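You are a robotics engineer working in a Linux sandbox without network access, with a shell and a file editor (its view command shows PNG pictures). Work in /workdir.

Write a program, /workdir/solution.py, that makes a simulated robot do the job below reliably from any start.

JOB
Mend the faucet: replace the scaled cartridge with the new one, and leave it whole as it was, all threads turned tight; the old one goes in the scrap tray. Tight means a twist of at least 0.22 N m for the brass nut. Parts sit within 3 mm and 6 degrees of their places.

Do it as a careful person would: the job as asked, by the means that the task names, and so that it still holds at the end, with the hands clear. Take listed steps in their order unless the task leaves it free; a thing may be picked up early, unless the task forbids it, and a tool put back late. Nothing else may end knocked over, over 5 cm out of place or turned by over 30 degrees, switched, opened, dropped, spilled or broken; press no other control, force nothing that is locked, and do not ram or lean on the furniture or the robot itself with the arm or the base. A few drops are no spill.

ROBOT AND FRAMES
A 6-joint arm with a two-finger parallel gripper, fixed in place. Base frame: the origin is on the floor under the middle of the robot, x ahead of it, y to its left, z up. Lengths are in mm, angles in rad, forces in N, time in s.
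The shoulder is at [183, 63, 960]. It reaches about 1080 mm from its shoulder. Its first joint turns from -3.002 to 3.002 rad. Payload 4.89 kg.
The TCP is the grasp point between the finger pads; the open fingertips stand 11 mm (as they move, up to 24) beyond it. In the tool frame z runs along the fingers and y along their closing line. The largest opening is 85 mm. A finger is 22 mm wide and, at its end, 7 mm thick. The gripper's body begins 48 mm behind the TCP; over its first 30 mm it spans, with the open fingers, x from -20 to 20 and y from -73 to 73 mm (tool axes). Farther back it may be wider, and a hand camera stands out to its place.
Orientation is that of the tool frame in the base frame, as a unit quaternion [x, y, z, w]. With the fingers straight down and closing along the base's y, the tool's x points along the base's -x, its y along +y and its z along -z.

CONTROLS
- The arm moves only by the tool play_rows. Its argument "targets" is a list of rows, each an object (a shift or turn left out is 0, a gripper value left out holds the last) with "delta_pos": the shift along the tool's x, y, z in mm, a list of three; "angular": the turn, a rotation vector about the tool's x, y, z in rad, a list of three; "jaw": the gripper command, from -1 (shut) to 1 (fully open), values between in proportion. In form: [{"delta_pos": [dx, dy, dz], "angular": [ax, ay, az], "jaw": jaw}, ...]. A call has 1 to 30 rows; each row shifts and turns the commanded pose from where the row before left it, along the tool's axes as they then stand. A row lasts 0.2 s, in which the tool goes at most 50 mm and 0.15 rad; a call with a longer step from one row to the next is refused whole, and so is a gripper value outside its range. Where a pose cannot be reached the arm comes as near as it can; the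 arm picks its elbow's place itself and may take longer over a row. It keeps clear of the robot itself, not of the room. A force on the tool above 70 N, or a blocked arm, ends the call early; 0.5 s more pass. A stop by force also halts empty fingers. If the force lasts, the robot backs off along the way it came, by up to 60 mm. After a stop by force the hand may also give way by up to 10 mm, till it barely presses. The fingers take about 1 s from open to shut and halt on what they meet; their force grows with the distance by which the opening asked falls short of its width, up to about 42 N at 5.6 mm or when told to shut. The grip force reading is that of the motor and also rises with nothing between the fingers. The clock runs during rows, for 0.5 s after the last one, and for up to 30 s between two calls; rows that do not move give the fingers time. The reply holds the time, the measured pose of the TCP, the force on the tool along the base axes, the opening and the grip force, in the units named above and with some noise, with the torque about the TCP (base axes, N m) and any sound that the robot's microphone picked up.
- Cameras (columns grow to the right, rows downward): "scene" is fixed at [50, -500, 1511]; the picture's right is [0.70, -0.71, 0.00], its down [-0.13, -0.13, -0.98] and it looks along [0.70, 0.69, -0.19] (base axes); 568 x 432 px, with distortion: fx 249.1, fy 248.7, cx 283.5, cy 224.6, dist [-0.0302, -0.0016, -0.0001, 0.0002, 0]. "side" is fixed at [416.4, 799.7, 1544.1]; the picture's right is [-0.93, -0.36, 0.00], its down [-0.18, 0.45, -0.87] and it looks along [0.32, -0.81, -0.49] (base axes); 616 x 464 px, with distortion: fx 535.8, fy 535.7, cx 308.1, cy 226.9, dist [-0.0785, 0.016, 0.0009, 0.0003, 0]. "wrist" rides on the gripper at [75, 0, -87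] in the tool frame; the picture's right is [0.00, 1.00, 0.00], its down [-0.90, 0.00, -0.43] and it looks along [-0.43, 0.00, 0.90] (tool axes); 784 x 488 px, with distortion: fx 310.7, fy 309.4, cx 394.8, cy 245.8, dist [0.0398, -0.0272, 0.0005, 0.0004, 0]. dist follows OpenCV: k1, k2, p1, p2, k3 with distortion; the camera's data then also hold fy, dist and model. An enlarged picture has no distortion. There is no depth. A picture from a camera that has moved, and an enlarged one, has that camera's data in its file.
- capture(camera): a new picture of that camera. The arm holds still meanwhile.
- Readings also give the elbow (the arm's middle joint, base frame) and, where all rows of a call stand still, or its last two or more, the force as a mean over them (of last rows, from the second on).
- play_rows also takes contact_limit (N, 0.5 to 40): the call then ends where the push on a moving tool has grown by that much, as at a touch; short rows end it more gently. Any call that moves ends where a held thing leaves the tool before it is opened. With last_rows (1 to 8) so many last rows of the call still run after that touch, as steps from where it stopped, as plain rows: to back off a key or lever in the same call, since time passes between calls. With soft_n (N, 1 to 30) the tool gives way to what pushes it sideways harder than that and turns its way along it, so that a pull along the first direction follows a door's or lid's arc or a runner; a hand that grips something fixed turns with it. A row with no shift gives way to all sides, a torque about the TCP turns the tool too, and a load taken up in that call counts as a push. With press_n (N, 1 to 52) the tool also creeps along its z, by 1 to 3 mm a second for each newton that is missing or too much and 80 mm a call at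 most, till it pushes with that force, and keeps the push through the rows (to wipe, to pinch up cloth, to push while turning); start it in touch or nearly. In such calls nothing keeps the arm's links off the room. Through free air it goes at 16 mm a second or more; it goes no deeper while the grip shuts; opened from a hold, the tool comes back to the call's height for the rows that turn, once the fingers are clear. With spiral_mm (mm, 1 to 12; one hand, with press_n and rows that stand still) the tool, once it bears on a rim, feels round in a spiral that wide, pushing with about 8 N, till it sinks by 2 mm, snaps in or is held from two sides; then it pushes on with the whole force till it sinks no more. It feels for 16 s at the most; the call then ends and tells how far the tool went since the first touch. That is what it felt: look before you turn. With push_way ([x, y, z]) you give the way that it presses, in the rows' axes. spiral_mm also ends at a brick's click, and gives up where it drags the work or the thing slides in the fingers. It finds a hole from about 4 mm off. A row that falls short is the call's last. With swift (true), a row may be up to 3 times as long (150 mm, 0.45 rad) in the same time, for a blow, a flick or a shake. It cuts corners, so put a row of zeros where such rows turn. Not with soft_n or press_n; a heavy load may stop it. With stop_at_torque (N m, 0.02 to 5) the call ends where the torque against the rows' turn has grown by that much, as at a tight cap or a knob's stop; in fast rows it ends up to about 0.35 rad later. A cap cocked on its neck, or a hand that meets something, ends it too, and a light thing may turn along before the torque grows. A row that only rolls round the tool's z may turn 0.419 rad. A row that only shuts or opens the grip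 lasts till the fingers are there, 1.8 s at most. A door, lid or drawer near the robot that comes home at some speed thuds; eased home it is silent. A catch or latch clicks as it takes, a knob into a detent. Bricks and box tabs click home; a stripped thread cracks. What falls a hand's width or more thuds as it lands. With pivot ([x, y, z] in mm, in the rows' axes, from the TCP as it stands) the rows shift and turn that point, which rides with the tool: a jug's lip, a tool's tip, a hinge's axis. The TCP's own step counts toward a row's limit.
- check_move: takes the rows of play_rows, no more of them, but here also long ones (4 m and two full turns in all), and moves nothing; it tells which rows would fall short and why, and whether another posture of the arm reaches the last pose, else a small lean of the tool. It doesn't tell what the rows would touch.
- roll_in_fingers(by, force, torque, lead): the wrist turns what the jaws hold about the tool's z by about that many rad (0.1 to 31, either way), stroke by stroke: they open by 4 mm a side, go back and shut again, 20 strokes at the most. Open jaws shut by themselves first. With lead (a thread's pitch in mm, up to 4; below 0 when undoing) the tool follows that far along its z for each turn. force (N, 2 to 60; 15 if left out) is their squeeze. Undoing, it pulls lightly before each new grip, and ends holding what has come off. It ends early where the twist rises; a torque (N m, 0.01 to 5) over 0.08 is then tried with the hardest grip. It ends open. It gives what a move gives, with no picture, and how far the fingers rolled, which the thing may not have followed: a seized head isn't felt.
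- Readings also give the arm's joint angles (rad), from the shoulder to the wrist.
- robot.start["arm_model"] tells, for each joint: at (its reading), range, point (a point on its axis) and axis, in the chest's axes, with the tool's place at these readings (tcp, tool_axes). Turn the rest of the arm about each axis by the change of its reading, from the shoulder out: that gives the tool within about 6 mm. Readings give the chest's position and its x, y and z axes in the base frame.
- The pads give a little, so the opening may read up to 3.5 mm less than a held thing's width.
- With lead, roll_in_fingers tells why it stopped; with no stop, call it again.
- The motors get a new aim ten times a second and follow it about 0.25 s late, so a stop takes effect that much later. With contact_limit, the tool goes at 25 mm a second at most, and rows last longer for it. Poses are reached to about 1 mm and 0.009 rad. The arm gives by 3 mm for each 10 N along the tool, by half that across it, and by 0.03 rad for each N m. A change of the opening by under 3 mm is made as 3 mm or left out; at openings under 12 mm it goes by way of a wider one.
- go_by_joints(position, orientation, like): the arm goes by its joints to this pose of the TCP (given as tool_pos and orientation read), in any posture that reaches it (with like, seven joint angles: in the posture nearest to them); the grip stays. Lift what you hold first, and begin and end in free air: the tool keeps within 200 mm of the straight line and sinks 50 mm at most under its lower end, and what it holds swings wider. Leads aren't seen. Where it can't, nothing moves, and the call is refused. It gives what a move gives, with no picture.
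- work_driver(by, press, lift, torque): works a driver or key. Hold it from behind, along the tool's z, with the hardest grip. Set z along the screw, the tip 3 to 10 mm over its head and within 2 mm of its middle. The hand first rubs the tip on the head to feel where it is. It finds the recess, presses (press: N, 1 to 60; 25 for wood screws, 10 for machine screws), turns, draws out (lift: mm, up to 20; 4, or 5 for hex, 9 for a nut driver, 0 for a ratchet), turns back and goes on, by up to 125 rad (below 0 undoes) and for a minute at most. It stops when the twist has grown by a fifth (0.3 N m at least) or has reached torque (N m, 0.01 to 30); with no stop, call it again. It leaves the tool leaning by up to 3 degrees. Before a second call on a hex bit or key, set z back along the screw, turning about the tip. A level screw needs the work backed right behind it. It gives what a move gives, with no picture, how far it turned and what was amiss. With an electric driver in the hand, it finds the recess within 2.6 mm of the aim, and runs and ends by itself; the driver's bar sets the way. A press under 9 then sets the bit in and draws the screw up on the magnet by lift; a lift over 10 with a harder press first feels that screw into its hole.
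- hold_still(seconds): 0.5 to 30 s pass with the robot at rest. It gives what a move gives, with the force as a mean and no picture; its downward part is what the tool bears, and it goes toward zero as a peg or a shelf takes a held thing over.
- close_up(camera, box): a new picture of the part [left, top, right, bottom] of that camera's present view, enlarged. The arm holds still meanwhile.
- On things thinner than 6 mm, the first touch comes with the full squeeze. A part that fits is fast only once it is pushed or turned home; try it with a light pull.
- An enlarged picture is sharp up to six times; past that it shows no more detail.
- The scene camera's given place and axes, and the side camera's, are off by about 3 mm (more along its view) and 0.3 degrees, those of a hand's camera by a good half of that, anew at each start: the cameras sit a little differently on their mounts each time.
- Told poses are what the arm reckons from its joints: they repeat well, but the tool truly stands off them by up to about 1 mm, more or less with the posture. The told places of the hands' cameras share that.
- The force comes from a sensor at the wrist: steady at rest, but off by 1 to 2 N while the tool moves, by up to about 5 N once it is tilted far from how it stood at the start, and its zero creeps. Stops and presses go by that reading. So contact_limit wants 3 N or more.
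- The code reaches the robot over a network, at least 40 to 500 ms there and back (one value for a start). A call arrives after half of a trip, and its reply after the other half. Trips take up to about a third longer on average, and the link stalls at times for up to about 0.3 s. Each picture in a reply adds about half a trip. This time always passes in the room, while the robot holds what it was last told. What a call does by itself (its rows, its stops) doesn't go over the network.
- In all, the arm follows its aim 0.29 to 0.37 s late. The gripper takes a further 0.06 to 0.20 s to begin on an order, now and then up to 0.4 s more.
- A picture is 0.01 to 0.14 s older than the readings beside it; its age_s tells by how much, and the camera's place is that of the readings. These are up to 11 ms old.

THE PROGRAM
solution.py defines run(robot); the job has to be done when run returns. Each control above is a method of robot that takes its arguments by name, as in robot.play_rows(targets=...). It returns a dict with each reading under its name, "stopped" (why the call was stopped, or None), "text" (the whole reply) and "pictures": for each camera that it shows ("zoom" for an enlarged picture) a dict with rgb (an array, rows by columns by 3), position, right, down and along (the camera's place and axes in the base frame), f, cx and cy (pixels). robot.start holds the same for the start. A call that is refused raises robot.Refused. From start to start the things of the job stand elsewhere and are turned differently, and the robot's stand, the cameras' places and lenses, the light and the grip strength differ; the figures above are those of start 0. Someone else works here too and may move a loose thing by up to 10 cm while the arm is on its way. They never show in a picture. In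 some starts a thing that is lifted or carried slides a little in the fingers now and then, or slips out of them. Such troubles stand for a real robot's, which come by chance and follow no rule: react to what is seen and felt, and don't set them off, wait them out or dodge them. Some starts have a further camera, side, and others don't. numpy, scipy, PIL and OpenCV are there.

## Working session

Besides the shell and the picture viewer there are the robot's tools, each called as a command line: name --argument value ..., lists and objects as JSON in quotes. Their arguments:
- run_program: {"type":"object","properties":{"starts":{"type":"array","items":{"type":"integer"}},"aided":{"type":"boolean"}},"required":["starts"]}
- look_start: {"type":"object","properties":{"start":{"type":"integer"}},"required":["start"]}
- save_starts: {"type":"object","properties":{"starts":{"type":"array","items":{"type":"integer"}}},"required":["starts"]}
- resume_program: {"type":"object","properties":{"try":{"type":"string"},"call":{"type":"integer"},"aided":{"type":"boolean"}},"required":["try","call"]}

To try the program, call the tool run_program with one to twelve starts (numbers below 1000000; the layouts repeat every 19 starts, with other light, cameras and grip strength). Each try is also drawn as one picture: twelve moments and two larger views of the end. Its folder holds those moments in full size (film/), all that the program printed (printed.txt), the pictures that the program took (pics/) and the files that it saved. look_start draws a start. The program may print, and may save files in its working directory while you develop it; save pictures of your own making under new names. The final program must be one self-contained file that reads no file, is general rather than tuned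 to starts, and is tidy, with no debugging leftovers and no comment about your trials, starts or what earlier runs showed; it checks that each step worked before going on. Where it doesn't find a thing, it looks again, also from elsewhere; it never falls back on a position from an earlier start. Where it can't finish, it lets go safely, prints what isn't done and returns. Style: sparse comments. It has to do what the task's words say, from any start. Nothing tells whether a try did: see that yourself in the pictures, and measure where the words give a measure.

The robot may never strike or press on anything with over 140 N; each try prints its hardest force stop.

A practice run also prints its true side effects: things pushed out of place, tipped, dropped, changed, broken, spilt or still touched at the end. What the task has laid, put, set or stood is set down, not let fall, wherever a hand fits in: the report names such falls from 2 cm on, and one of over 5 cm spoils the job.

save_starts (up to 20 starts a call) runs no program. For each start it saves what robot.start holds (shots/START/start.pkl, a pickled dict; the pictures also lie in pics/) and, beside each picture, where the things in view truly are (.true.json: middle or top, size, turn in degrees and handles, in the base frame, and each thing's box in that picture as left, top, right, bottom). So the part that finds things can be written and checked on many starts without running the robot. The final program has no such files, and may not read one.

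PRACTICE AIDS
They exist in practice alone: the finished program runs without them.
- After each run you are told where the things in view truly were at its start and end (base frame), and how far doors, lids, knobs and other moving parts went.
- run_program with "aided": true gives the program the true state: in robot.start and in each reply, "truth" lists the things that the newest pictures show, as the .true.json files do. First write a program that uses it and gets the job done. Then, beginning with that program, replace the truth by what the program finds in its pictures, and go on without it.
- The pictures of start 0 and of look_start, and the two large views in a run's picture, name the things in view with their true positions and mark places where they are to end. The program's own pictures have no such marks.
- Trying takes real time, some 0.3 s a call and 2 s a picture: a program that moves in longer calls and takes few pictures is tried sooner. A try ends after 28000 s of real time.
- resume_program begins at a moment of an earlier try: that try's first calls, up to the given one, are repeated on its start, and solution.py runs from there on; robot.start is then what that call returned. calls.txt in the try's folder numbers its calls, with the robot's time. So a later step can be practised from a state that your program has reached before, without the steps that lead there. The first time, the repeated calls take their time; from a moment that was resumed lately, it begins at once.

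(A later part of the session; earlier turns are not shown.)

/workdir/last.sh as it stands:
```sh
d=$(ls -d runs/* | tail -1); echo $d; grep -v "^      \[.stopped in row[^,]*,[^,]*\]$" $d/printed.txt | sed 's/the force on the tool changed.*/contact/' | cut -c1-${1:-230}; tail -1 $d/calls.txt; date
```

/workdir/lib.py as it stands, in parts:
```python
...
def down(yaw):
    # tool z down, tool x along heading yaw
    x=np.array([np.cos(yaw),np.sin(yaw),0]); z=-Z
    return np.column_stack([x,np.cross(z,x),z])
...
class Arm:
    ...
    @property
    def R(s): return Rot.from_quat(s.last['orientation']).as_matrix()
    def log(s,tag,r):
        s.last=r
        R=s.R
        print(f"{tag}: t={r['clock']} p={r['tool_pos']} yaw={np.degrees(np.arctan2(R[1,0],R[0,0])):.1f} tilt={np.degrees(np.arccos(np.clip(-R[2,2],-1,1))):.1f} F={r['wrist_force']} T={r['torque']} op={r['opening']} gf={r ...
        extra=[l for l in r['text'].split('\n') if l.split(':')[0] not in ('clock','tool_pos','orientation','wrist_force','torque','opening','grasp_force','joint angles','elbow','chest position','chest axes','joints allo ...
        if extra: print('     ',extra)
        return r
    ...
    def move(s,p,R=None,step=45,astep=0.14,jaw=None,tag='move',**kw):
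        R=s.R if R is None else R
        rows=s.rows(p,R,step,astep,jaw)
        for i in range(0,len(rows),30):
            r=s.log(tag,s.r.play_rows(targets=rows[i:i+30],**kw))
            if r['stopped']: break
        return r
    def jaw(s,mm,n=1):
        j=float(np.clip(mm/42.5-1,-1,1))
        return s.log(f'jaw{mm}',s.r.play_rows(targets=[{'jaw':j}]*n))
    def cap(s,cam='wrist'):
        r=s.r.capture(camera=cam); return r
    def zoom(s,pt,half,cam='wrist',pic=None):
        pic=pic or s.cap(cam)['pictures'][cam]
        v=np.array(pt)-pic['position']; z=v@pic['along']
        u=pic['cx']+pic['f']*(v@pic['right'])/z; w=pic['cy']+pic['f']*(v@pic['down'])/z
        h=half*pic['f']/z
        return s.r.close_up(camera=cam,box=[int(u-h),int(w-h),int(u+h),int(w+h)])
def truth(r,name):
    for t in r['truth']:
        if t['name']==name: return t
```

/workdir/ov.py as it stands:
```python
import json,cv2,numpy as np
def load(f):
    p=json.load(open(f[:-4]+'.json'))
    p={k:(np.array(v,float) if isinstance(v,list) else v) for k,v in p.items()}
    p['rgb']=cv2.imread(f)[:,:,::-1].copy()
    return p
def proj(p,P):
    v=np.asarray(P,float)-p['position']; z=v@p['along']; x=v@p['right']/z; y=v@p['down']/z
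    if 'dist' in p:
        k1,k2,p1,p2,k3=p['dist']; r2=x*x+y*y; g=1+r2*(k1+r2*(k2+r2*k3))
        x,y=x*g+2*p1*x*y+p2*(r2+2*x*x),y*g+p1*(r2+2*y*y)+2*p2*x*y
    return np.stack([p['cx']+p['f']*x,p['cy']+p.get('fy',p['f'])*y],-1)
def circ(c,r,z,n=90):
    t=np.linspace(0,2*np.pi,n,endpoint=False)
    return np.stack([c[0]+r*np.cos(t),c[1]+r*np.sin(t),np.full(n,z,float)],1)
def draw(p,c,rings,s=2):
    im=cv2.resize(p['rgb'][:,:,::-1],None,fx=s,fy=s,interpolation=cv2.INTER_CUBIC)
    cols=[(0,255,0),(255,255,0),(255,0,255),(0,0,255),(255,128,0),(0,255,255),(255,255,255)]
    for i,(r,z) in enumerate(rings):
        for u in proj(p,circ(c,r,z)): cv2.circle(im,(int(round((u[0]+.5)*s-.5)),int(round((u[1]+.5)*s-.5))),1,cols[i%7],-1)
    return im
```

resume_program --try "013_start0" --call 244 --aided true

```text
start 0: the program ran to its end; ended at 698 s after 46 calls; force stops 0; side effects: faucet nut is still touched; picture: runs/014_start0/film.png
truly, at the start (base frame, mm): new cartridge middle [738.0, -242.0, 917.0], turned 56.0 degrees; faucet dome middle [815.0, -70.0, 990.0], turned -90.0 degrees; faucet lever middle [815.0, -37.0, 1034.0], turned -90.0 degrees; scaled cartridge middle [815.0, -70.0, 995.0], turned -90.0 degrees; scrap tray top [800.0, 245.0, 884.0], turned 0.0 degrees
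truly, at the end (base frame, mm): new cartridge middle [815.0, -70.0, 995.0], turned 56.0 degrees; faucet dome middle [860.0, -230.0, 896.0], turned -90.0 degrees; brass nut middle [815.0, -70.0, 987.0], turned -161.0 degrees; faucet lever middle [820.0, -365.0, 898.0], turned -90.0 degrees; scaled cartridge middle [780.0, 245.0, 921.0], turned -90.0 degrees; scrap tray top [800.0, 245.0, 884.0], turned 0.0 degrees; kitchen faucet middle [815.0, -5.0, 942.0], turned -90.0 degrees; toe kick panel middle [1000.0, -20.0, 888.0], turned -90.0 degrees; charged battery gauge button middle [1097.0, 45.0, 895.0], slid to -0.0 (shut 0.0, open 2.0); scrap tray middle [800.0, 245.0, 894.0], turned 0.0 degrees; glue block middle [1010.0, 200.0, 897.0], turned -85.0 degrees; salvaged batten middle [980.0, -360.0, 899.0], turned -92.0 degrees; charged battery middle [1158.0, 60.0, 906.0], turned 177.0 degrees; hanging cleat middle [1090.0, -360.0, 899.0], turned -88.0 degrees; glue gun trigger middle [1251.0, -159.0, 1015.0], slid to -0.0 (shut 0.0, open 12.0); glue gun switch middle [1253.0, -157.0, 959.0], turned to -25.0 degrees (shut -25.0, open 25.0)
truly, parts that move: charged battery gauge button slides from 0 (shut) to 2 (open) mm: -0 at the start, -0 to -0 on the way, -0 at the end; glue gun trigger slides from 0 (shut) to 12 (open) mm: -0 at the start, -0 to -0 on the way, -0 at the end; right batten screw slides from 0 (shut) to 22 (open) mm: 22 at the start, 22 to 22 on the way, 22 at the end; glue gun switch turns from -25 (shut) to 25 (open) degrees: -25 at the start, -25 to -25 on the way, -25 at the end
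one
[815.0, -70.2, 1004.6] -1.967 [0.55, 0.18, 0.25] [0.06, -0.21, 0.08] 46.5 None None
[815.0, -70.2, 1004.6] -1.862 [0.03, 0.1, 0.69] [-0.11, -0.18, -0.02] 46.5 None None
[815.0, -70.2, 1004.6] -1.765 [0.88, 0.3, 0.21] [0.09, 0.1, -0.02] 46.5 None None
[815.1, -70.2, 1004.5] -1.667 [0.5, 0.43, 0.65] [-0.2, -0.16, -0.01] 46.5 None None
[815.1, -70.2, 1004.5] -1.564 [0.39, 0.26, 0.37] [0.18, -0.21, 0.03] 46.5 None None
[815.1, -70.2, 1004.5] -1.466 [0.69, 0.28, 0.34] [0.05, 0.32, -0.01] 46.5 None None
[815.1, -70.3, 1004.4] -1.363 [0.44, -0.06, 0.37] [0.21, -0.07, 0.02] 46.5 None None
[815.2, -70.3, 1004.4] -1.267 [0.61, 0.44, 0.2] [0.08, 0.36, -0.02] 46.5 None None
[815.2, -70.3, 1004.4] -1.164 [0.55, 0.17, 0.6] [0.07, -0.04, -0.01] 46.5 None None
[815.2, -70.3, 1004.3] -1.07 [0.83, 0.1, 0.45] [-0.14, 0.4, 0.05] 46.5 None None
[815.2, -70.3, 1004.3] -0.965 [0.62, -0.33, 0.28] [0.09, 0.26, -0.01] 46.5 None None
[815.2, -70.4, 1004.3] -0.867 [0.3, 0.0, 0.09] [0.02, 0.23, 0.0] 46.5 None None
[815.2, -70.4, 1004.2] -0.766 [0.6, 0.1, 0.54] [0.03, 0.1, -0.01] 46.5 None None
[815.2, -70.4, 1004.2] -0.67 [3.14, -2.02, 0.31] [0.27, -0.04, -0.01] 46.5 None None
[815.2, -70.5, 1004.2] -0.565 [3.9, -2.48, -0.25] [-0.42, 0.11, 0.02] 46.5 None None
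[815.2, -70.5, 1004.2] -0.469 [3.97, -2.64, -0.17] [0.39, -0.04, -0.02] 46.5 None None
[815.2, -70.5, 1004.1] -0.367 [4.31, -2.63, -0.03] [0.71, 0.19, 0.0] 46.5 None None
[815.2, -70.5, 1004.1] -0.271 [4.06, -2.41, -0.15] [-0.32, 0.01, 0.07] 46.5 None None
[815.3, -70.5, 1003.9] -0.171 [3.52, -2.8, -0.05] [0.78, -0.06, 0.01] 46.5 None None
[815.3, -70.5, 1003.9] -0.066 [4.26, -3.12, -0.39] [0.75, -0.08, 0.02] 46.5 None None
[815.3, -70.5, 1003.9] 0.035 [3.24, -2.7, -0.27] [0.63, -0.26, 0.0] 46.5 None None
[815.2, -70.5, 1003.9] 0.133 [4.0, -2.97, -0.04] [-0.2, -0.09, 0.06] 46.5 None None
[815.3, -70.6, 1003.9] 0.229 [3.77, -2.91, -0.07] [0.1, 0.3, -0.02] 46.5 None None
[815.2, -70.5, 1003.8] 0.333 [3.62, -2.57, -0.52] [0.42, -0.09, 0.01] 46.5 None None
[815.2, -70.6, 1003.8] 0.433 [3.03, -2.96, -0.04] [0.15, -0.22, 0.04] 46.5 None None
[815.2, -70.6, 1003.8] 0.532 [3.93, -2.23, -0.01] [0.2, 0.08, 0.02] 46.5 None None
[815.2, -70.6, 1003.8] 0.627 [3.26, -2.59, -0.65] [-0.34, 0.5, 0.23] 46.5 None None
[815.1, -70.5, 1003.8] 0.714 [3.74, -2.91, 0.03] [-0.1, -0.2, 0.7] 46.5 None None
   TRUE {'name': 'brass nut', 'centre': [815.0, -70.0, 987.0], 'size': [48.0, 48.0, 23.0], 'yaw': -161.0, 'tilt': 0, 'foot_top_z': [976.0, 999.0]}
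```

```bash
cd /workdir; bash last.sh | head -24
```

```text
runs/014_start0
jaw58: t=610.3 p=[814.9, -70.4, 1004.5] yaw=5.6 tilt=0.0 F=[0.6, 0.1, 0.1] T=[-0.02, 0.11, 0.02] op=57.8 gf=0.1 j6=2.773 stop=None
      ['mean force: [0.5, 0.29, 0.69]']
back: t=614.0 p=[814.9, -70.3, 1004.6] yaw=-54.3 tilt=0.2 F=[0.3, 0.7, -0.2] T=[-0.09, 0.05, 0.04] op=57.8 gf=0.0 j6=-2.466 stop=None
jaw0: t=616.2 p=[814.9, -70.4, 1004.7] yaw=-54.3 tilt=0.3 F=[0.4, 0.7, 0.1] T=[-0.08, 0.06, 0.04] op=46.5 gf=41.0 j6=-2.466 stop=None
      ['mean force: [0.35, 0.65, 0.05]']
turn: t=620.8 p=[815.1, -70.3, 1003.0] yaw=5.5 tilt=0.2 F=[-2.8, -1.5, -0.1] T=[-0.03, 0.05, 0.05] op=46.5 gf=41.0 j6=2.775 stop=None
   TRUE {'name': 'brass nut', 'centre': [815.0, -70.0, 990.0], 'size': [48.0, 48.0, 23.0], 'yaw': -40.0, 'tilt': 0, 'foot_top_z': [978.0, 1002.0]}
jaw58: t=622.8 p=[814.8, -69.6, 1004.7] yaw=5.4 tilt=0.2 F=[0.5, 0.1, -0.1] T=[0.01, 0.07, 0.02] op=57.8 gf=0.0 j6=2.779 stop=None
      ['mean force: [-0.29, -0.18, -1.18]']
back: t=626.3 p=[815.0, -69.8, 1004.6] yaw=-54.3 tilt=0.3 F=[-0.3, 0.8, 0.1] T=[-0.1, -0.01, 0.03] op=57.8 gf=0.0 j6=-2.464 stop=None
jaw0: t=628.6 p=[814.8, -69.9, 1004.8] yaw=-54.3 tilt=0.1 F=[-0.1, 0.6, 0.0] T=[-0.07, 0.0, 0.02] op=46.5 gf=40.5 j6=-2.463 stop=None
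      ['mean force: [-0.09, 0.6, 0.0]']
turn: t=633.1 p=[814.6, -70.6, 1003.0] yaw=5.4 tilt=0.2 F=[-2.6, -1.0, 0.0] T=[-0.01, 0.12, 0.07] op=46.5 gf=40.9 j6=2.777 stop=None
   TRUE {'name': 'brass nut', 'centre': [815.0, -70.0, 988.0], 'size': [48.0, 48.0, 23.0], 'yaw': 20.0, 'tilt': 0, 'foot_top_z': [977.0, 1000.0]}
jaw58: t=635.2 p=[815.1, -70.0, 1004.6] yaw=5.8 tilt=0.3 F=[0.4, 0.2, -0.1] T=[-0.03, 0.08, 0.02] op=57.8 gf=0.1 j6=2.772 stop=None
      ['mean force: [-0.1, -0.31, -0.98]']
back: t=638.7 p=[815.1, -70.0, 1004.6] yaw=-54.3 tilt=0.3 F=[0.4, 0.3, -0.4] T=[-0.03, 0.09, 0.02] op=57.8 gf=0.0 j6=-2.464 stop=None
jaw0: t=640.9 p=[814.9, -70.2, 1004.8] yaw=-54.3 tilt=0.3 F=[-0.9, 0.4, 0.9] T=[0.34, 0.03, 0.0] op=46.5 gf=41.0 j6=-2.463 stop=None
      ['mean force: [0.34, 0.17, 0.01]']
[814.9, -70.2, 1004.8] -2.365 [0.28, 0.17, 0.39] [-0.06, -0.12, 0.05] 46.5 None None
[814.9, -70.2, 1004.7] -2.267 [0.42, 0.65, 0.48] [-0.22, 0.11, -0.01] 46.5 None None
[814.9, -70.2, 1004.7] -2.162 [0.55, 0.23, 0.57] [-0.21, -0.12, 0.02] 46.5 None None
[815.0, -70.2, 1004.7] -2.065 [0.38, 0.33, 0.06] [-0.2, 0.07, 0.05] 46.5 None None
```

```bash
cd /workdir; tail -2 runs/014_start0/calls.txt; cat > solution.py <<'EOF'
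import sys; sys.path.insert(0,'/workdir')
from lib import *
def tr(a,*names):
    r=a.cap()
    for n in names: print('   TRUE',truth(r,n))
def show(r):
    print(r['tool_pos'],r['joint angles'][-1],r['mean force'],r['torque'],r['opening'],r['stopped'],r.get('heard'))
def run(robot):
    a=Arm(robot)
    F=np.array([815,-70,0.])
    a.jaw(58)
    tr(a,'brass nut')
    a.jaw(0)
    print('undo')
    for i in range(10): show(robot.play_rows(targets=[{'angular':[0,0,-0.02]}]+[{}]*2))
    print('redo')
    for i in range(16):
        r=robot.play_rows(targets=[{'angular':[0,0,0.02]}]+[{}]*2); show(r)
        if r['torque'][2]>0.6: break
    a.jaw(85)
    tr(a,'brass nut')
    D=down(np.pi)
    a.move(F+[0,0,1070],D,step=20)
    P=np.array([860,-230,0.])
    a.move(P+[0,0,1060],D)
    a.move(P+[0,0,960],D)
    a.move(P+[0,0,907],D,step=15)
    a.jaw(0)
    a.move(P+[0,0,1070],D,step=25)
    a.move(F+[0,0,1070],D)
    a.move(F+[0,0,1065],D,step=3)
    a.move(F+[0,0,990],step=3,contact_limit=6)
    a.jaw(85)
    tr(a,'faucet dome')
    D=down(np.radians(270))
    a.move(F+[0,0,1070],step=20)
    P=np.array([820,-399,0.])
    a.move(P+[0,0,1040],D)
    a.move(P+[0,0,960],D)
    a.move(P+[0,0,905],D,step=15)
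    a.jaw(0)
    a.move(P+[0,0,1030],D,step=25)
    a.move(F+[0,-150,1070],D)
    a.move(F+[0,0,1070],D)
    a.move(F+[0,0,1062],D,step=3)
    tr(a,'faucet lever')
    for i in range(24):
        r=robot.play_rows(targets=[{'delta_pos':[0,0,1.0]}]*2+[{}]*3); show(r)
        if r['mean force'][2]>28: break
    tr(a,'faucet lever')
EOF
```

```text
289 697.2 s play_rows
290 697.5 s capture
```

resume_program --try "014_start0" --call 290 --aided true

```text
start 0: the program ran to its end; ended at 827 s after 70 calls; force stops 0; side effects: faucet dome is still touched; faucet lever is still touched; picture: runs/015_start0/film.png
truly, at the start (base frame, mm): new cartridge middle [738.0, -242.0, 917.0], turned 56.0 degrees; faucet dome middle [815.0, -70.0, 990.0], turned -90.0 degrees; faucet lever middle [815.0, -37.0, 1034.0], turned -90.0 degrees; scaled cartridge middle [815.0, -70.0, 995.0], turned -90.0 degrees; scrap tray top [800.0, 245.0, 884.0], turned 0.0 degrees
truly, at the end (base frame, mm): new cartridge middle [815.0, -70.0, 995.0], turned 56.0 degrees; faucet dome middle [816.0, -70.0, 990.0], turned -90.0 degrees; brass nut middle [815.0, -71.0, 987.0], turned -160.0 degrees; faucet lever middle [815.0, -37.0, 1034.0], turned -91.0 degrees; scaled cartridge middle [780.0, 245.0, 921.0], turned -90.0 degrees; scrap tray top [800.0, 245.0, 884.0], turned 0.0 degrees; kitchen faucet middle [815.0, -6.0, 942.0], turned -90.0 degrees; toe kick panel middle [1000.0, -20.0, 888.0], turned -90.0 degrees; charged battery gauge button middle [1097.0, 45.0, 895.0], slid to -0.0 (shut 0.0, open 2.0); scrap tray middle [800.0, 245.0, 894.0], turned 0.0 degrees; salvaged batten middle [980.0, -360.0, 899.0], turned -92.0 degrees; glue block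 middle [1010.0, 200.0, 897.0], turned -85.0 degrees; charged battery middle [1158.0, 60.0, 906.0], turned 177.0 degrees; hanging cleat middle [1090.0, -360.0, 899.0], turned -88.0 degrees; glue gun trigger middle [1251.0, -159.0, 1015.0], slid to -0.0 (shut 0.0, open 12.0)
truly, parts that move: charged battery gauge button slides from 0 (shut) to 2 (open) mm: -0 at the start, -0 to -0 on the way, -0 at the end; glue gun trigger slides from 0 (shut) to 12 (open) mm: -0 at the start, -0 to -0 on the way, -0 at the end; glue gun switch turns from -25 (shut) to 25 (open) degrees: -25 at the start, -25 to -25 on the way, -25 at the end; impact driver chuck turns from 0 (shut) to 360 (open) degrees: 0 at the start, 0 to 0 on the way, 0 at the end; glue gun battery gauge button slides from 0 (shut) to 2 (open) mm: -0 at the start, -0 to -0 on the way, -0 at the end; right batten screw slides from 0 (shut) to 22 (open) mm: 22 at the start, 22 to 22 on the way, 22 at the end; impact driver trigger slides from 0 (shut) to 7 (open) mm: -0 at the start, -0 to -0 on the way, -0 at the end
1.1 j6=-1.843 stop=None
move: t=779.3 p=[815.0, -70.5, 1062.6] yaw=-89.9 tilt=0.2 F=[0.1, 0.6, -0.6] T=[-0.09, 0.03, 0.04] op=39.9 gf=40.7 j6=-1.843 stop=None
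   TRUE {'name': 'faucet lever', 'centre': [815.0, -36.0, 1056.0], 'size': [108.0, 40.0, 37.0], 'yaw': -91.0, 'tilt': 0, 'foot_top_z': [1038.0, 1075.0]}
[815.0, -70.2, 1060.3] -1.843 [0.48, 0.4, -0.88] [-0.04, 0.08, 0.03] 39.9 None None
[814.9, -70.3, 1058.8] -1.843 [0.68, 0.2, -0.79] [-0.05, 0.1, 0.05] 39.9 None None
[815.1, -70.4, 1056.6] -1.843 [0.68, 1.06, -0.81] [-0.18, 0.1, 0.04] 39.9 None None
[814.9, -70.3, 1054.4] -1.843 [0.26, 0.6, -0.59] [-0.14, 0.04, 0.02] 39.9 None None
[815.0, -70.3, 1052.3] -1.843 [0.45, 0.16, -0.91] [-0.04, 0.09, 0.04] 39.9 None None
[815.0, -70.1, 1050.4] -1.843 [0.77, -0.01, -0.55] [0.0, 0.14, 0.04] 39.9 None None
[815.1, -70.3, 1048.4] -1.843 [0.42, -0.2, -0.31] [0.02, 0.1, 0.04] 39.9 None None
[815.2, -70.2, 1046.3] -1.843 [0.32, 0.07, -0.11] [0.01, 0.06, 0.04] 39.9 None None
[815.0, -70.3, 1044.8] -1.843 [0.48, 0.29, 0.15] [-0.04, 0.07, 0.04] 39.9 None None
[815.0, -70.2, 1042.7] -1.843 [0.26, -0.23, -0.02] [-0.04, 0.03, 0.05] 39.9 None None
[814.9, -70.5, 1041.5] -1.843 [0.84, 0.05, 2.39] [-0.05, 0.1, 0.04] 39.9 None None
[814.9, -70.5, 1041.4] -1.843 [0.66, 0.27, 6.37] [-0.06, 0.09, 0.04] 39.9 None None
[815.0, -70.5, 1041.4] -1.843 [0.5, 0.33, 9.83] [-0.04, 0.11, 0.03] 39.9 None None
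[815.1, -70.6, 1041.4] -1.843 [0.42, 0.26, 11.92] [-0.05, 0.15, 0.03] 39.9 None None
[815.2, -70.8, 1041.3] -1.843 [0.05, 0.25, 15.59] [-0.03, 0.11, 0.03] 39.9 None None
[814.9, -70.8, 1040.4] -1.843 [0.42, -1.04, 17.57] [-0.07, 0.09, 0.03] 39.9 None snap
[814.9, -70.8, 1040.4] -1.843 [-3.29, -0.67, 20.95] [-0.05, 0.1, 0.03] 39.9 None None
[814.9, -70.8, 1040.3] -1.843 [-3.34, -0.51, 24.66] [-0.07, 0.17, 0.04] 39.9 None None
[814.8, -70.7, 1038.3] -1.843 [-2.67, -0.55, 25.46] [-0.02, 0.23, 0.05] 39.9 None None
[814.9, -70.7, 1036.7] -1.843 [-2.35, -0.69, 26.12] [-0.03, 0.25, 0.06] 39.9 None None
[815.0, -70.6, 1034.0] -1.845 [0.0, 0.61, 25.58] [-0.05, 0.23, 0.07] 39.9 None None
[815.0, -70.6, 1031.9] -1.845 [-0.62, 0.72, 25.52] [-0.02, 0.19, 0.06] 39.9 None None
[814.9, -70.6, 1030.3] -1.845 [-0.81, 0.9, 25.36] [-0.03, 0.25, 0.06] 39.6 None None
[814.9, -70.6, 1028.6] -1.845 [-1.15, 0.58, 25.62] [-0.01, 0.22, 0.06] 39.6 None None
   TRUE {'name': 'faucet lever', 'centre': [815.0, -37.0, 1034.0], 'size': [108.0, 40.0, 37.0], 'yaw': -91.0, 'tilt': 0, 'foot_top_z': [1015.0, 1052.0]}
```

```bash
cd /workdir; bash last.sh | head -60
```

```text
runs/015_start0
jaw58: t=700.1 p=[814.8, -70.4, 1003.6] yaw=123.3 tilt=0.4 F=[1.0, 0.9, 0.4] T=[-0.1, 0.15, 0.02] op=57.8 gf=0.1 j6=0.721 stop=None
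      ['mean force: [0.84, 0.45, 0.23]']
   TRUE {'name': 'brass nut', 'centre': [815.0, -70.0, 987.0], 'size': [48.0, 48.0, 23.0], 'yaw': -161.0, 'tilt': 0, 'foot_top_z': [976.0, 999.0]}
jaw0: t=702.8 p=[814.8, -70.4, 1003.7] yaw=123.4 tilt=0.4 F=[2.5, 1.1, 0.4] T=[-0.42, 0.63, 0.1] op=46.5 gf=41.1 j6=0.719 stop=None
      ['mean force: [0.63, 0.52, 0.85]']
undo
[814.9, -70.5, 1003.6] 0.716 [-2.11, -1.12, 0.25] [0.24, -0.53, -0.03] 46.5 None None
[815.1, -70.5, 1003.7] 0.705 [-3.04, -2.38, 0.17] [-0.26, 0.42, -0.2] 46.5 None None
[815.2, -70.5, 1003.7] 0.688 [-3.1, -2.2, 0.37] [0.15, -0.52, -0.33] 46.5 None None
[815.2, -70.5, 1003.7] 0.665 [1.82, -2.57, 0.26] [0.14, 0.1, -0.4] 46.5 None None
[815.2, -70.4, 1003.8] 0.642 [2.4, -2.61, -0.26] [0.04, 0.24, -0.3] 46.5 None None
[815.2, -70.4, 1003.8] 0.614 [-0.38, -1.04, -0.35] [0.55, -0.4, -0.06] 46.5 None None
[815.2, -70.4, 1003.8] 0.602 [-0.1, -3.05, -0.05] [-0.08, 0.0, -0.11] 46.5 None None
[815.1, -70.4, 1003.9] 0.576 [0.27, 0.5, -0.48] [-0.31, -0.11, -0.04] 46.5 None None
[815.2, -70.4, 1003.9] 0.553 [-2.79, -1.41, -2.35] [0.42, -0.11, -0.06] 46.5 None None
[815.2, -70.5, 1003.9] 0.531 [-3.73, -2.27, -3.16] [-0.26, 0.04, 0.05] 46.5 None None
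redo
[815.3, -70.5, 1003.9] 0.548 [-3.58, -2.58, -3.15] [0.1, 0.37, -0.02] 46.5 None None
[815.3, -70.5, 1003.9] 0.572 [1.7, -2.79, -3.18] [-0.51, 0.58, 0.0] 46.5 None None
[815.3, -70.4, 1003.9] 0.588 [1.21, -2.63, -1.5] [-0.2, -0.21, 0.06] 46.5 None None
[815.3, -70.4, 1003.9] 0.604 [0.65, -1.06, -0.85] [-0.12, -0.31, 0.2] 46.5 None None
[815.2, -70.4, 1003.9] 0.627 [0.02, -0.21, -0.48] [-0.27, 0.13, 0.25] 46.5 None None
[815.2, -70.4, 1003.9] 0.642 [-0.36, 0.4, -0.4] [-0.25, 0.61, 0.19] 46.5 None None
[815.3, -70.5, 1004.0] 0.665 [-0.19, 0.11, -1.13] [0.34, -0.1, 0.17] 46.5 None None
[815.3, -70.5, 1004.0] 0.684 [-0.06, -0.36, -1.0] [-0.29, 0.37, 0.44] 46.5 None None
[815.0, -70.5, 1004.0] 0.702 [2.24, -2.18, -1.26] [-0.04, -0.22, 0.62] 46.5 None None
jaw85: t=736.1 p=[815.7, -69.6, 1005.3] yaw=123.8 tilt=0.3 F=[0.4, 0.2, -0.5] T=[-0.02, 0.06, 0.03] op=85.1 gf=0.2 j6=0.712 stop=None
      ['mean force: [0.4, -0.12, -0.78]']
   TRUE {'name': 'brass nut', 'centre': [815.0, -71.0, 987.0], 'size': [48.0, 48.0, 23.0], 'yaw': -160.0, 'tilt': 0, 'foot_top_z': [976.0, 999.0]}
move: t=739.2 p=[814.1, -70.2, 1069.4] yaw=-179.8 tilt=0.0 F=[0.1, 0.7, -0.9] T=[-0.09, 0.02, 0.02] op=85.1 gf=0.1 j6=-0.274 stop=None
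move: t=740.9 p=[859.4, -230.6, 1059.3] yaw=179.7 tilt=0.2 F=[-0.1, 0.9, -0.4] T=[-0.14, 0.04, 0.04] op=85.1 gf=0.0 j6=-0.436 stop=None
move: t=742.5 p=[860.6, -229.8, 960.1] yaw=-179.9 tilt=0.1 F=[0.2, 0.2, -0.2] T=[-0.03, 0.05, 0.05] op=85.1 gf=0.0 j6=-0.443 stop=None
move: t=744.2 p=[859.6, -230.2, 906.1] yaw=-179.9 tilt=0.1 F=[0.6, 1.0, 0.3] T=[-0.14, 0.11, 0.03] op=85.1 gf=0.0 j6=-0.443 stop=None
jaw0: t=747.1 p=[859.6, -230.1, 906.5] yaw=-179.9 tilt=0.1 F=[0.2, 0.9, 0.6] T=[-0.12, 0.08, 0.03] op=54.8 gf=40.7 j6=-0.443 stop=None
      ['mean force: [0.47, 0.88, 0.44]']
move: t=749.5 p=[860.1, -230.0, 1070.3] yaw=-179.9 tilt=0.2 F=[0.0, 0.8, -1.1] T=[-0.12, 0.02, 0.01] op=54.8 gf=40.5 j6=-0.443 stop=None
move: t=751.3 p=[816.0, -69.5, 1069.4] yaw=179.5 tilt=0.5 F=[0.7, 0.3, -0.7] T=[-0.03, 0.11, 0.03] op=54.8 gf=40.5 j6=-0.26 stop=None
move: t=752.6 p=[815.0, -70.2, 1065.4] yaw=-179.9 tilt=0.2 F=[0.6, 0.3, -0.1] T=[-0.04, 0.11, 0.03] op=54.8 gf=40.5 j6=-0.272 stop=None
move: t=758.5 p=[815.2, -70.2, 1000.4] yaw=-179.9 tilt=0.3 F=[0.9, 0.0, 0.5] T=[0.0, 0.08, 0.02] op=54.8 gf=40.2 j6=-0.274 stop=stopped in row 25: contact
jaw85: t=760.3 p=[815.2, -70.2, 1000.4] yaw=-179.9 tilt=0.2 F=[0.4, 0.2, -0.1] T=[-0.02, 0.07, 0.02] op=85.1 gf=0.0 j6=-0.272 stop=None
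      ['mean force: [0.57, 0.21, -0.03]']
   TRUE {'name': 'faucet dome', 'centre': [816.0, -70.0, 990.0], 'size': [55.0, 55.0, 32.0], 'yaw': -90.0, 'tilt': 0, 'foot_top_z': [974.0, 1006.0]}
move: t=762.5 p=[814.8, -70.1, 1070.2] yaw=-179.9 tilt=0.2 F=[0.8, 0.9, -0.7] T=[-0.12, 0.13, 0.0] op=85.1 gf=0.1 j6=-0.272 stop=None
move: t=765.9 p=[821.0, -399.5, 1039.2] yaw=-90.2 tilt=0.3 F=[0.3, 0.3, -1.0] T=[-0.05, 0.08, 0.05] op=85.1 gf=0.2 j6=-2.211 stop=None
move: t=767.3 p=[820.0, -398.4, 961.1] yaw=-89.8 tilt=0.4 F=[0.5, 0.2, 0.0] T=[-0.03, 0.08, 0.05] op=85.1 gf=0.1 j6=-2.213 stop=None
move: t=769.0 p=[819.4, -399.4, 904.6] yaw=-89.8 tilt=0.3 F=[0.1, 0.6, 0.3] T=[-0.07, 0.04, 0.03] op=85.1 gf=0.1 j6=-2.217 stop=None
jaw0: t=771.7 p=[819.5, -399.5, 904.9] yaw=-89.8 tilt=0.3 F=[0.6, 0.8, 0.4] T=[-0.1, 0.12, 0.01] op=39.9 gf=40.7 j6=-2.217 stop=None
      ['mean force: [0.73, 0.81, 0.21]']
move: t=774.0 p=[821.1, -399.2, 1029.7] yaw=-90.3 tilt=0.4 F=[0.5, 0.2, -0.5] T=[-0.04, 0.08, 0.01] op=39.9 gf=40.7 j6=-2.204 stop=None
move: t=776.0 p=[814.0, -219.6, 1068.9] yaw=-89.8 tilt=0.4 F=[0.4, 0.1, -0.5] T=[-0.02, 0.05, 0.01] op=39.9 gf=40.7 j6=-2.028 stop=None
move: t=777.7 p=[814.7, -70.3, 1070.5] yaw=-89.9 tilt=0.3 F=[0.4, 0.4, -0.9] T=[-0.06, 0.06, 0.04] op=39.9 gf=41.1 j6=-1.843 stop=None
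move: t=779.3 p=[815.0, -70.5, 1062.6] yaw=-89.9 tilt=0.2 F=[0.1, 0.6, -0.6] T=[-0.09, 0.03, 0.04] op=39.9 gf=40.7 j6=-1.843 stop=None
   TRUE {'name': 'faucet lever', 'centre': [815.0, -36.0, 1056.0], 'size': [108.0, 40.0, 37.0], 'yaw': -91.0, 'tilt': 0, 'foot_top_z': [1038.0, 1075.0]}
[815.0, -70.2, 1060.3] -1.843 [0.48, 0.4, -0.88] [-0.04, 0.08, 0.03] 39.9 None None
[814.9, -70.3, 1058.8] -1.843 [0.68, 0.2, -0.79] [-0.05, 0.1, 0.05] 39.9 None None
[815.1, -70.4, 1056.6] -1.843 [0.68, 1.06, -0.81] [-0.18, 0.1, 0.04] 39.9 None None
[814.9, -70.3, 1054.4] -1.843 [0.26, 0.6, -0.59] [-0.14, 0.04, 0.02] 39.9 None None
[815.0, -70.3, 1052.3] -1.843 [0.45, 0.16, -0.91] [-0.04, 0.09, 0.04] 39.9 None None
[815.0, -70.1, 1050.4] -1.843 [0.77, -0.01, -0.55] [0.0, 0.14, 0.04] 39.9 None None
```

```bash
cd /workdir; python3 -c "
from ov import *
def crop(im,b,s): return im[int(b[1]*s):int(b[3]*s),int(b[0]*s):int(b[2]*s)]
s=2
a=crop(draw(load('runs/003_start0/pics/005_zoom.png'),(738,-242),[(17.5,880),(17.5,914),(12,915),(12,936),(5,936),(4,954)],s),(240,40,560,420),s)
b=crop(draw(load('runs/003_start0/pics/018_zoom.png'),(815,-70),[(20,1015),(20,1030),(17,1041),(27.5,974)],s),(240,0,560,380),s)
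c=crop(draw(load('runs/006_start0/pics/096_zoom.png'),(860,-230),[(27.5,880),(27.5,900),(13.5,912),(13.5,909),(25,880)],s),(240,40,560,420),s)
cv2.imwrite('my/m.png',np.hstack([a,b,c]))
"
```

```text
(no output)
```

View /workdir/my/m.png

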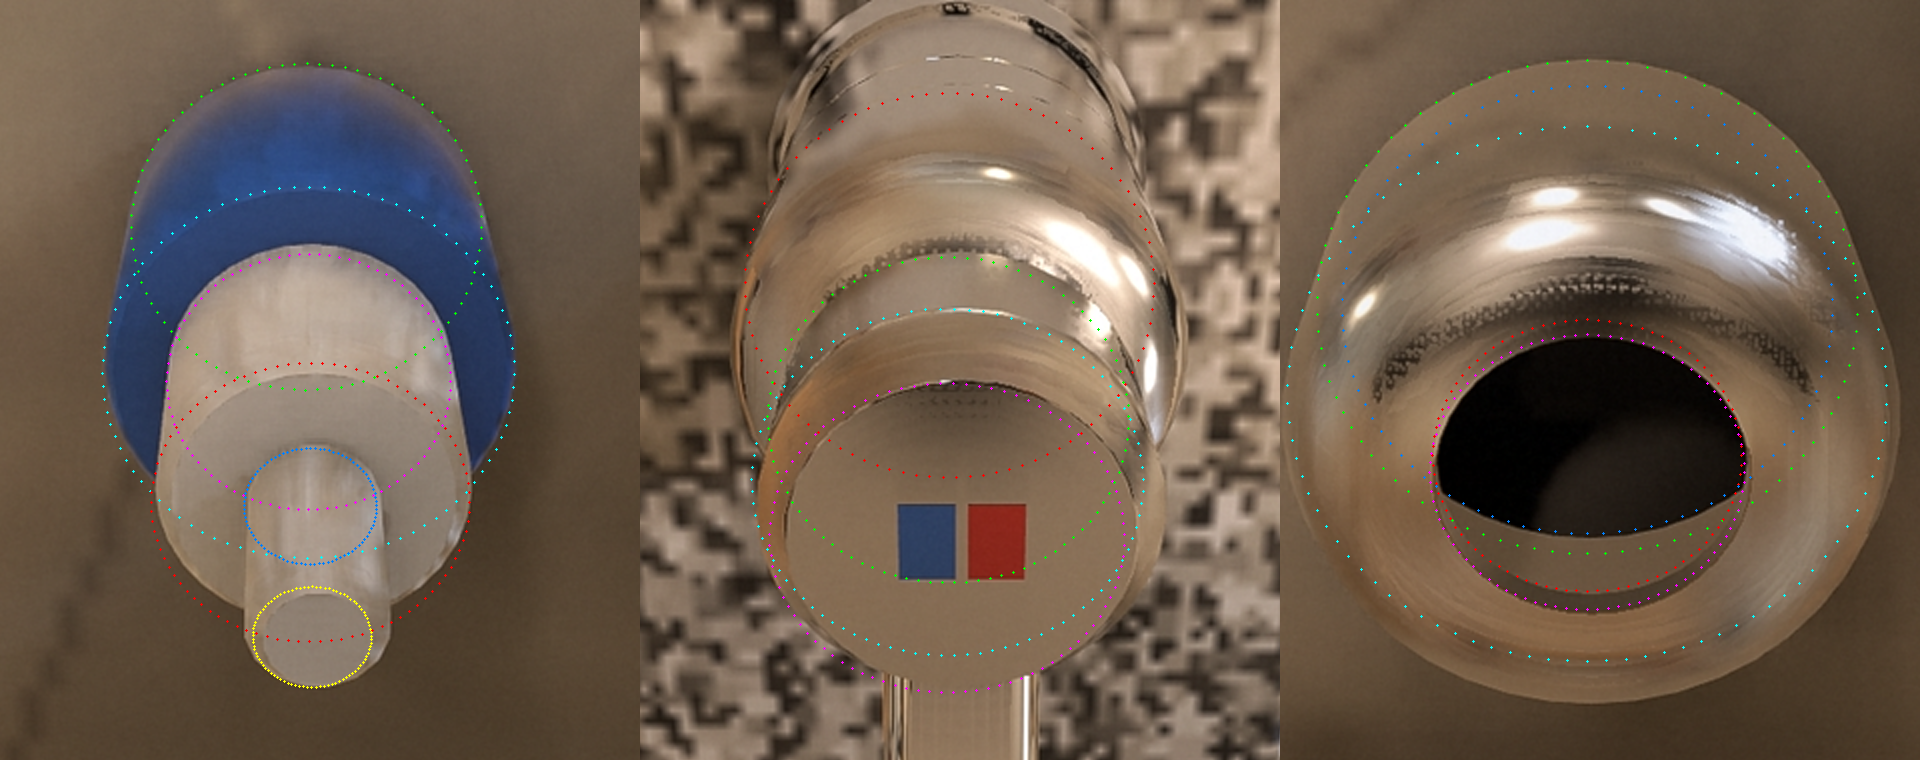

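```bash
cd /workdir; cat > solution.py <<'EOF'
import numpy as np, pickle
from scipy.spatial.transform import Rotation as Rot
UP=np.array([0,0,1.])
def unit(a): return np.array([np.cos(a),np.sin(a),0.])
def wrap(a,p=2*np.pi): return (a+p/2)%p-p/2
def turned(rv): return Rot.from_rotvec(rv).as_matrix()
def facing(yaw,lean=(0,0,0)):
    x=unit(yaw); return turned(lean)@np.column_stack([x,np.cross(-UP,x),-UP])
def at(xy,z): return np.array([xy[0],xy[1],z],float)
class Arm:
    def __init__(s,robot):
        s.robot=robot; s.now=robot.start; s.data=[]
        s.pivot=np.array(robot.start['arm_model']['point'][0][:2])
        w=robot.start['pictures']['wrist']; s.lens=w
        s.cam_at=s.rot.T@(w['position']-s.pos); s.cam_axes=s.rot.T@np.column_stack([w['right'],w['down'],w['along']])
        s.aim=s.state(); s.truth={}
    @property
    def pos(s): return np.array(s.now['tool_pos'],float)
    @property
    def rot(s): return Rot.from_quat(s.now['orientation']).as_matrix()
    def state(s):
        R=s.rot; k=np.cross(-UP,R[:,2]); n=np.linalg.norm(k)
        lean=k/max(n,1e-9)*np.arctan2(n,-R[2,2]); x=turned(-lean)@R[:,0]
        j=s.now['joint angles']; g=j[0]+np.pi-j[-1]
        return np.r_[s.pos,g+wrap(np.arctan2(x[1],x[0])-g),lean[:2]]
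    def mid(s,xy):
        d=np.array(xy[:2])-s.pivot
        return np.arctan2(d[1],d[0])-np.arcsin(134/np.linalg.norm(d))+np.pi
    def play(s,rows,tag='',**kw):
        r=s.now=s.robot.play_rows(targets=rows,**kw)
        st=s.state()
        ex=[l for l in r['text'].split('\n') if l.split(':')[0] not in ('clock','tool_pos','orientation','wrist_force','torque','opening','grasp_force','joint angles','elbow','chest position','chest axes','joints allow a turn about the tool\'s z of')]
        print(f"{tag} t={r['clock']} p={r['tool_pos']} yaw={np.degrees(st[3]):.1f} F={r['wrist_force']} T={r['torque']} op={r['opening']} gf={r['grasp_force']} j6={r['joint angles'][-1]}",[e[:90] for e in ex] or '')
        return r
    def go(s,pos=None,yaw=None,lean=None,step=45,turn=0.14,jaw=None,still=0,free=True,tag='go',**kw):
        a=s.aim.copy(); b=a.copy()
        if pos is not None: b[:3]=pos
        if yaw is not None: b[3]=yaw
        b[4:]=0 if lean is None else lean[:2]
        d=b-a
        n=max(1,int(np.ceil(max(np.linalg.norm(d[:3])/step,np.linalg.norm(d[3:])/turn))))
        Rs=[facing(q[3],[*q[4:],0]) for q in (a+d*i/n for i in range(n+1))]
        rows=[{'delta_pos':(Rs[i].T@d[:3]/n).tolist(),'angular':Rot.from_matrix(Rs[i].T@Rs[i+1]).as_rotvec().tolist()} for i in range(n)]+[{} for _ in range(still)]
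        if jaw is not None: rows[0]['jaw']=float(np.clip(jaw/42.5-1,-1,1))
        for i in range(0,len(rows),30):
            r=s.play(rows[i:i+30],tag,**kw)
            if r['stopped'] or 'out of reach' in r['text']:
                s.aim=s.state(); return r
        s.aim=b+(0.3*(s.state()-b) if free else 0)
        return r
    def roll(s,by,**kw):
        n=int(np.ceil(abs(by)/0.4)); r=s.play([{'angular':[0,0,by/n]}]*n,'roll',**kw); s.aim[3]-=by; return r
    def jaw(s,mm): return s.play([{'jaw':float(np.clip(mm/42.5-1,-1,1))}],f'jaw{mm}')
    def shot(s,tag,pt=None,half=45):
        if pt is None:
            r=s.robot.capture(camera='wrist'); p=r['pictures']['wrist']
        else:
            v=s.cam_axes.T@(s.rot.T@(pt-s.pos)-s.cam_at); L=s.lens; H,W=L['rgb'].shape[:2]
            h=min(half*L['f']/v[2],H/2); w=h*W/H
            u=np.clip(L['cx']+L['f']*v[0]/v[2],w,W-w); q=np.clip(L['cy']+L['f']*v[1]/v[2],h,H-h)
            r=s.robot.close_up(camera='wrist',box=[int(u-w),int(q-h),int(u+w),int(q+h)]); p=r['pictures']['zoom']
        T={}
        for t in r['truth']:
            if 'centre' in t and 'size' in t: T[t['name']]=t
        for n,t in T.items():
            o=s.truth.get(n)
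            if o is None and n in NAMES or o and (np.abs(np.subtract(o['centre'],t['centre'])).max()>1 or abs(o['yaw']-t['yaw'])>1 or abs(o['tilt']-t['tilt'])>0):
                print('     TRUE',tag,n,t['centre'],t['yaw'],t['tilt'],t['foot_top_z'],'rel',np.round(s.rot.T@(t['centre']-s.pos),1))
        s.truth.update(T)
        s.data.append(dict(tag=tag,pic=p,now={k:v for k,v in s.now.items() if k not in('pictures','truth')},truth=T))
NAMES=['faucet lever','faucet dome','brass nut','scaled cartridge','new cartridge','scrap tray','kitchen faucet']
GRIP={'faucet lever':25,'faucet dome':26,'brass nut':25.5,'scaled cartridge':62,'new cartridge':62}
WIDE={'faucet lever':40,'faucet dome':55,'brass nut':47,'scaled cartridge':24,'new cartridge':24}
TALL={'faucet lever':26,'faucet dome':32,'brass nut':23,'scaled cartridge':74,'new cartridge':74}
class Lost(Exception): pass
def run(robot):
    a=Arm(robot)
    try: job(a,robot)
    except Lost as e:
        print('LOST',e)
        a.go(at(a.pos,1040),jaw=85); a.shot('lost'); robot.hold_still(seconds=2); a.shot('lost'); robot.capture(camera='scene')
    finally: pickle.dump(a.data,open('data.pkl','wb'))
def job(a,robot):
    B=880
    for t in robot.start['truth']:
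        if 'centre' in t and 'size' in t: a.truth[t['name']]=t
    az=np.arctan2(a.pos[1],a.pos[0])
    def survey(az,tag):
        p=at(a.pivot,1230)+420*unit(az)
        a.go(p,az+np.pi,-0.35*unit(az+np.pi/2)); a.shot(tag)
    survey(az,'survey0')
    d=np.array(a.truth['faucet dome']['centre'][:2])-a.pivot; az=np.arctan2(d[1],d[0])
    survey(az,'survey1')
    def foot(n):
        t=a.truth[n]; c=at(t['centre'],t['foot_top_z'][0])
        return c+33.7*unit(np.radians(t['yaw']))*(n=='faucet lever')
    F=foot('faucet dome'); head=np.radians(a.truth['faucet lever']['yaw'])+np.pi
    V=unit(head); U=unit(head-np.pi/2)
    a.shot('slab',at(F,960),150)
    def near(y,xy,per=2*np.pi): m=a.mid(xy); return m+wrap(y-m,per)
    def ceil(xy): return 718+np.sqrt(max(812**2-(np.sqrt(np.sum((xy[:2]-a.pivot)**2)-134**2)-100)**2,0))
    Z=at(F,0)-230*V
    R=Z[:2]-a.pivot; az=np.arctan2(R[1],R[0])
    a.go(at(Z,1150)-130*unit(az),az+np.pi); a.shot('zone')
    a.go(at(F,1120)-60*unit(az),a.mid(F)); a.shot('lever0',at(F,1041),60)
    m=a.mid(F)
    for k in (-2.6,-1.0,0.55,2.1):
        a.go(at(F,1080),m+k); a.shot('cal',at(F,1041),28)
    F=foot('faucet dome')
    a.go(at(F,1072),near(head,F,np.pi),jaw=0,still=5)
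    a.go(at(F,1055),step=1.5,contact_limit=4,tag='touchtop')
    a.go(at(F,1075),jaw=70,still=3)
    N=foot('new cartridge')
    taken=[N[:2]]; spots={}
    for n in ('brass nut','faucet dome','faucet lever'):
        best=None
        for u in range(-50,81,10):
            for v in range(-130,-460,-10):
                p=F+u*U+v*V
                pts=[p[:2]]+([p[:2]+70*V[:2]] if n=='faucet lever' else [])
                if n=='faucet lever' and v>-190: continue
                if np.linalg.norm(p[:2]-a.pivot)>845 or min(np.linalg.norm(q-t) for q in pts for t in taken)<92: continue
                c=np.hypot(1.5*(u-15),v)
                if best is None or c<best[0]: best=c,p
        spots[n]=at(best[1],B); taken.append(best[1][:2])
    print(spots)
    def check(n,r):
        if r['stopped'] or abs(a.now['opening']-WIDE[n])>5: raise Lost(f"{n}: {r['stopped']}")
    def hand(n,tag): a.shot(tag+':'+n,a.pos+UP*(TALL[n]/2-GRIP[n]),50)
    def travel(xy,z,yaw,**kw):
        p=a.aim[:3].copy(); rs=[]
        way=[at(p,min(z,ceil(p)))]
        L=np.linalg.norm(xy[:2]-p[:2])
        for q in (p+(at(xy,0)-at(p,0))*t for t in (0.5,1)): way.append(at(q,min(z,ceil(q))))
        if z>p[2]+2:
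            r=a.go(way[0],**kw)
            if r['stopped']: return r
        return a.go(way[-1],yaw,**kw)
    def park(n,p,yaw,floor=B):
        check(n,travel(p,max(a.aim[2],1040+GRIP[n]*(n!='scaled cartridge')),yaw,step=30))
        check(n,a.go(at(p,floor+GRIP[n]+18),step=30))
        hand(n,'down')
        a.go(at(p,floor+GRIP[n]-12),step=2,contact_limit=4,tag='set')
        a.jaw(WIDE[n]+22)
        a.go(at(p,floor+TALL[n]+40),step=25,jaw=85)
        a.shot('parked:'+n,at(p,floor+TALL[n]/2),55)
    def pick(n,yaw):
        for k in range(3):
            p=foot(n); travel(p,1060,near(yaw(),p,per[n]),jaw=85)
            a.go(at(p,B+TALL[n]+40))
            a.shot('pick:'+n,at(p,B+TALL[n]/2),55)
            if np.linalg.norm(foot(n)-p)<3: break
            print('MOVED',n)
        if a.truth[n]['tilt']>5: raise Lost(n+' is tipped')
        a.go(at(p,B+GRIP[n]),near(yaw(),p,per[n]),step=15,jaw=WIDE[n]+22)
        a.jaw(0); check(n,a.now); hand(n,'grip')
    per={'faucet lever':np.pi,'faucet dome':2*np.pi,'brass nut':np.pi/6,'new cartridge':0.01}
    # lever
    n='faucet lever'
    a.go(at(F,1015+GRIP[n]),step=15); a.jaw(0); hand(n,'grip')
    for i in range(8):
        r=a.go(a.aim[:3]+3*UP,step=1.5,still=2,free=False,tag='pull')
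        if r.get('heard'): break
    check(n,a.go(at(F,1040+GRIP[n]),step=10)); hand(n,'up')
    park(n,spots[n],a.aim[3])
    n='faucet dome'; dy=a.mid(F)
    travel(F,1070,dy); a.shot('on:'+n,at(F,1000),45)
    a.go(at(F,974+GRIP[n]),step=20); a.jaw(0); hand(n,'grip')
    check(n,a.go(at(F,1040+GRIP[n]),step=10)); hand(n,'up')
    park(n,spots[n],dy)
    n='brass nut'
    travel(F,1060,dy); a.shot('on:'+n,at(F,995),45)
    flat=lambda: np.radians(a.truth['brass nut']['yaw']+15)
    y=m-2.62+wrap(flat()-m+2.62,np.pi/6); S=np.radians(300)
    a.go(at(F,976+GRIP[n]),y,step=15,jaw=60)
    z=976+GRIP[n]; done=0
    for k in range(7):
        a.jaw(0)
        if k==0:
            for i in range(6): a.go(yaw=a.aim[3]+0.03,still=2,free=False,tag='break')
            a.go(at(F,z+2.5+S/np.pi),y+S,free=False,tag='undo',still=2)
        else: a.go(at(F,z+2.5+S/np.pi),y+S,free=False,tag='undo',still=2)
        r=a.go(at(F,z+6+S/np.pi),step=2,still=3,free=False,tag='tug')
        a.shot('undo',a.pos,50)
        if a.pos[2]>z+S/np.pi+4: break
        z+=S/np.pi
        a.go(at(F,z),free=False); a.jaw(58); a.roll(S)
    check(n,a.go(at(F,1040+GRIP[n]),step=10)); hand(n,'up')
    park(n,spots[n],a.mid(spots[n]))
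    n='scaled cartridge'
    T=at(a.truth['scrap tray']['centre'],884)
    travel(F,1065,dy); a.shot('on:'+n,at(F,995),45)
    a.go(at(F,958+GRIP[n]),step=15,jaw=46); a.jaw(0); hand(n,'grip')
    a.go(a.aim[:3]+10*UP,step=2,still=3,free=False,tag='pull')
    check(n,a.go(at(F,1012+GRIP[n]),step=10)); hand(n,'up')
    check(n,travel(T,1012+GRIP[n],a.mid(T),step=30)); a.shot('tray')
    T=at(a.truth['scrap tray']['centre'],884)
    park(n,T,a.mid(T),884)
    n='new cartridge'
    travel(F,1060,dy); a.shot('seat',at(F,985),40)
    pick(n,lambda:a.mid(foot(n)))
    check(n,travel(F,1003+GRIP[n],dy,step=30)); 
    check(n,a.go(at(F,995+GRIP[n]),step=4)); hand(n,'over')
    a.go(at(F,970+GRIP[n]),step=2,free=False,still=3,tag='ins')
    a.go(at(F,935+GRIP[n]),step=2,free=False,contact_limit=25,tag='ins')
    hand(n,'in')
    a.jaw(46); a.go(at(F,1065),step=15); a.jaw(0)
    a.go(at(F,1045),step=1.5,contact_limit=4,tag='touchstem')
    a.go(at(F,1065),jaw=85,still=3);a.shot('on:'+n,at(F,995),45)
    n='brass nut'
    pick(n,flat)
    y=m+2.62
    check(n,travel(F,1040+GRIP[n],y,step=30)); check(n,a.go(at(F,1036+GRIP[n]),step=4)); hand(n,'over')
    a.go(at(F,975+GRIP[n]),step=3,contact_limit=6,tag='nut on'); hand(n,'in')
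    z=a.pos[2]; tot=0
    for k in range(3):
        if k: a.jaw(58); a.roll(-S); a.go(at(F,z)); a.jaw(0)
        z-=S/np.pi
        r=a.go(at(F,z-2*(k==0)),y-S,free=False,stop_at_torque=0.4,tag='screw',still=2); tot+=y-a.state()[3]
    a.jaw(58); a.roll(-S); a.go(at(F,z)); a.jaw(0)
    a.go(at(F,z-0.7),y-2.2,free=False,stop_at_torque=0.4,tag='screw',still=2)
    r=a.go(at(F,z-1.3),y-4,turn=0.03,free=False,stop_at_torque=0.3,tag='tight')
    print('TOTAL',tot+y-a.state()[3]); a.play([{}]*3,'still')
    a.jaw(70); a.go(at(F,1060),step=20,jaw=85); a.shot('on:'+n,at(F,995),45)
    n='faucet dome'
    pick(n,lambda:dy)
    check(n,travel(F,1040+GRIP[n],dy,step=30)); check(n,a.go(at(F,1036+GRIP[n]),step=4)); hand(n,'over')
    a.go(at(F,965+GRIP[n]),step=3,contact_limit=6,tag='dome on'); hand(n,'in')
    a.jaw(85); a.go(at(F,1060),step=20); a.shot('on:'+n,at(F,995),45)
    n='faucet lever'
    pick(n,lambda:np.radians(a.truth[n]['yaw']))
    y=near(a.aim[3]+head-np.pi-np.radians(a.truth[n]['yaw']),F)
    check(n,travel(F,1040+GRIP[n],y,step=30)); check(n,a.go(at(F,1036+GRIP[n]),step=4)); hand(n,'over')
    a.go(at(F,1005+GRIP[n]),step=2,contact_limit=5,tag='lever on')
    for i in range(8):
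        r=a.go(a.aim[:3]-2*UP,step=1,still=2,free=False,tag='push')
        if r.get('heard'): break
    a.go(a.pos,free=False)
    a.jaw(70); a.go(at(F,1075),step=15); a.jaw(0)
    a.go(at(F,1055),step=1.5,contact_limit=4,tag='touchtop')
    a.go(at(F,1085),jaw=85,still=3); a.shot('end',at(F,1020),60)
    a.go(at(F,1150)-200*unit(a.mid(F)+np.pi))
EOF
cp solution.py aided1.py
```

```text
(no output)
```

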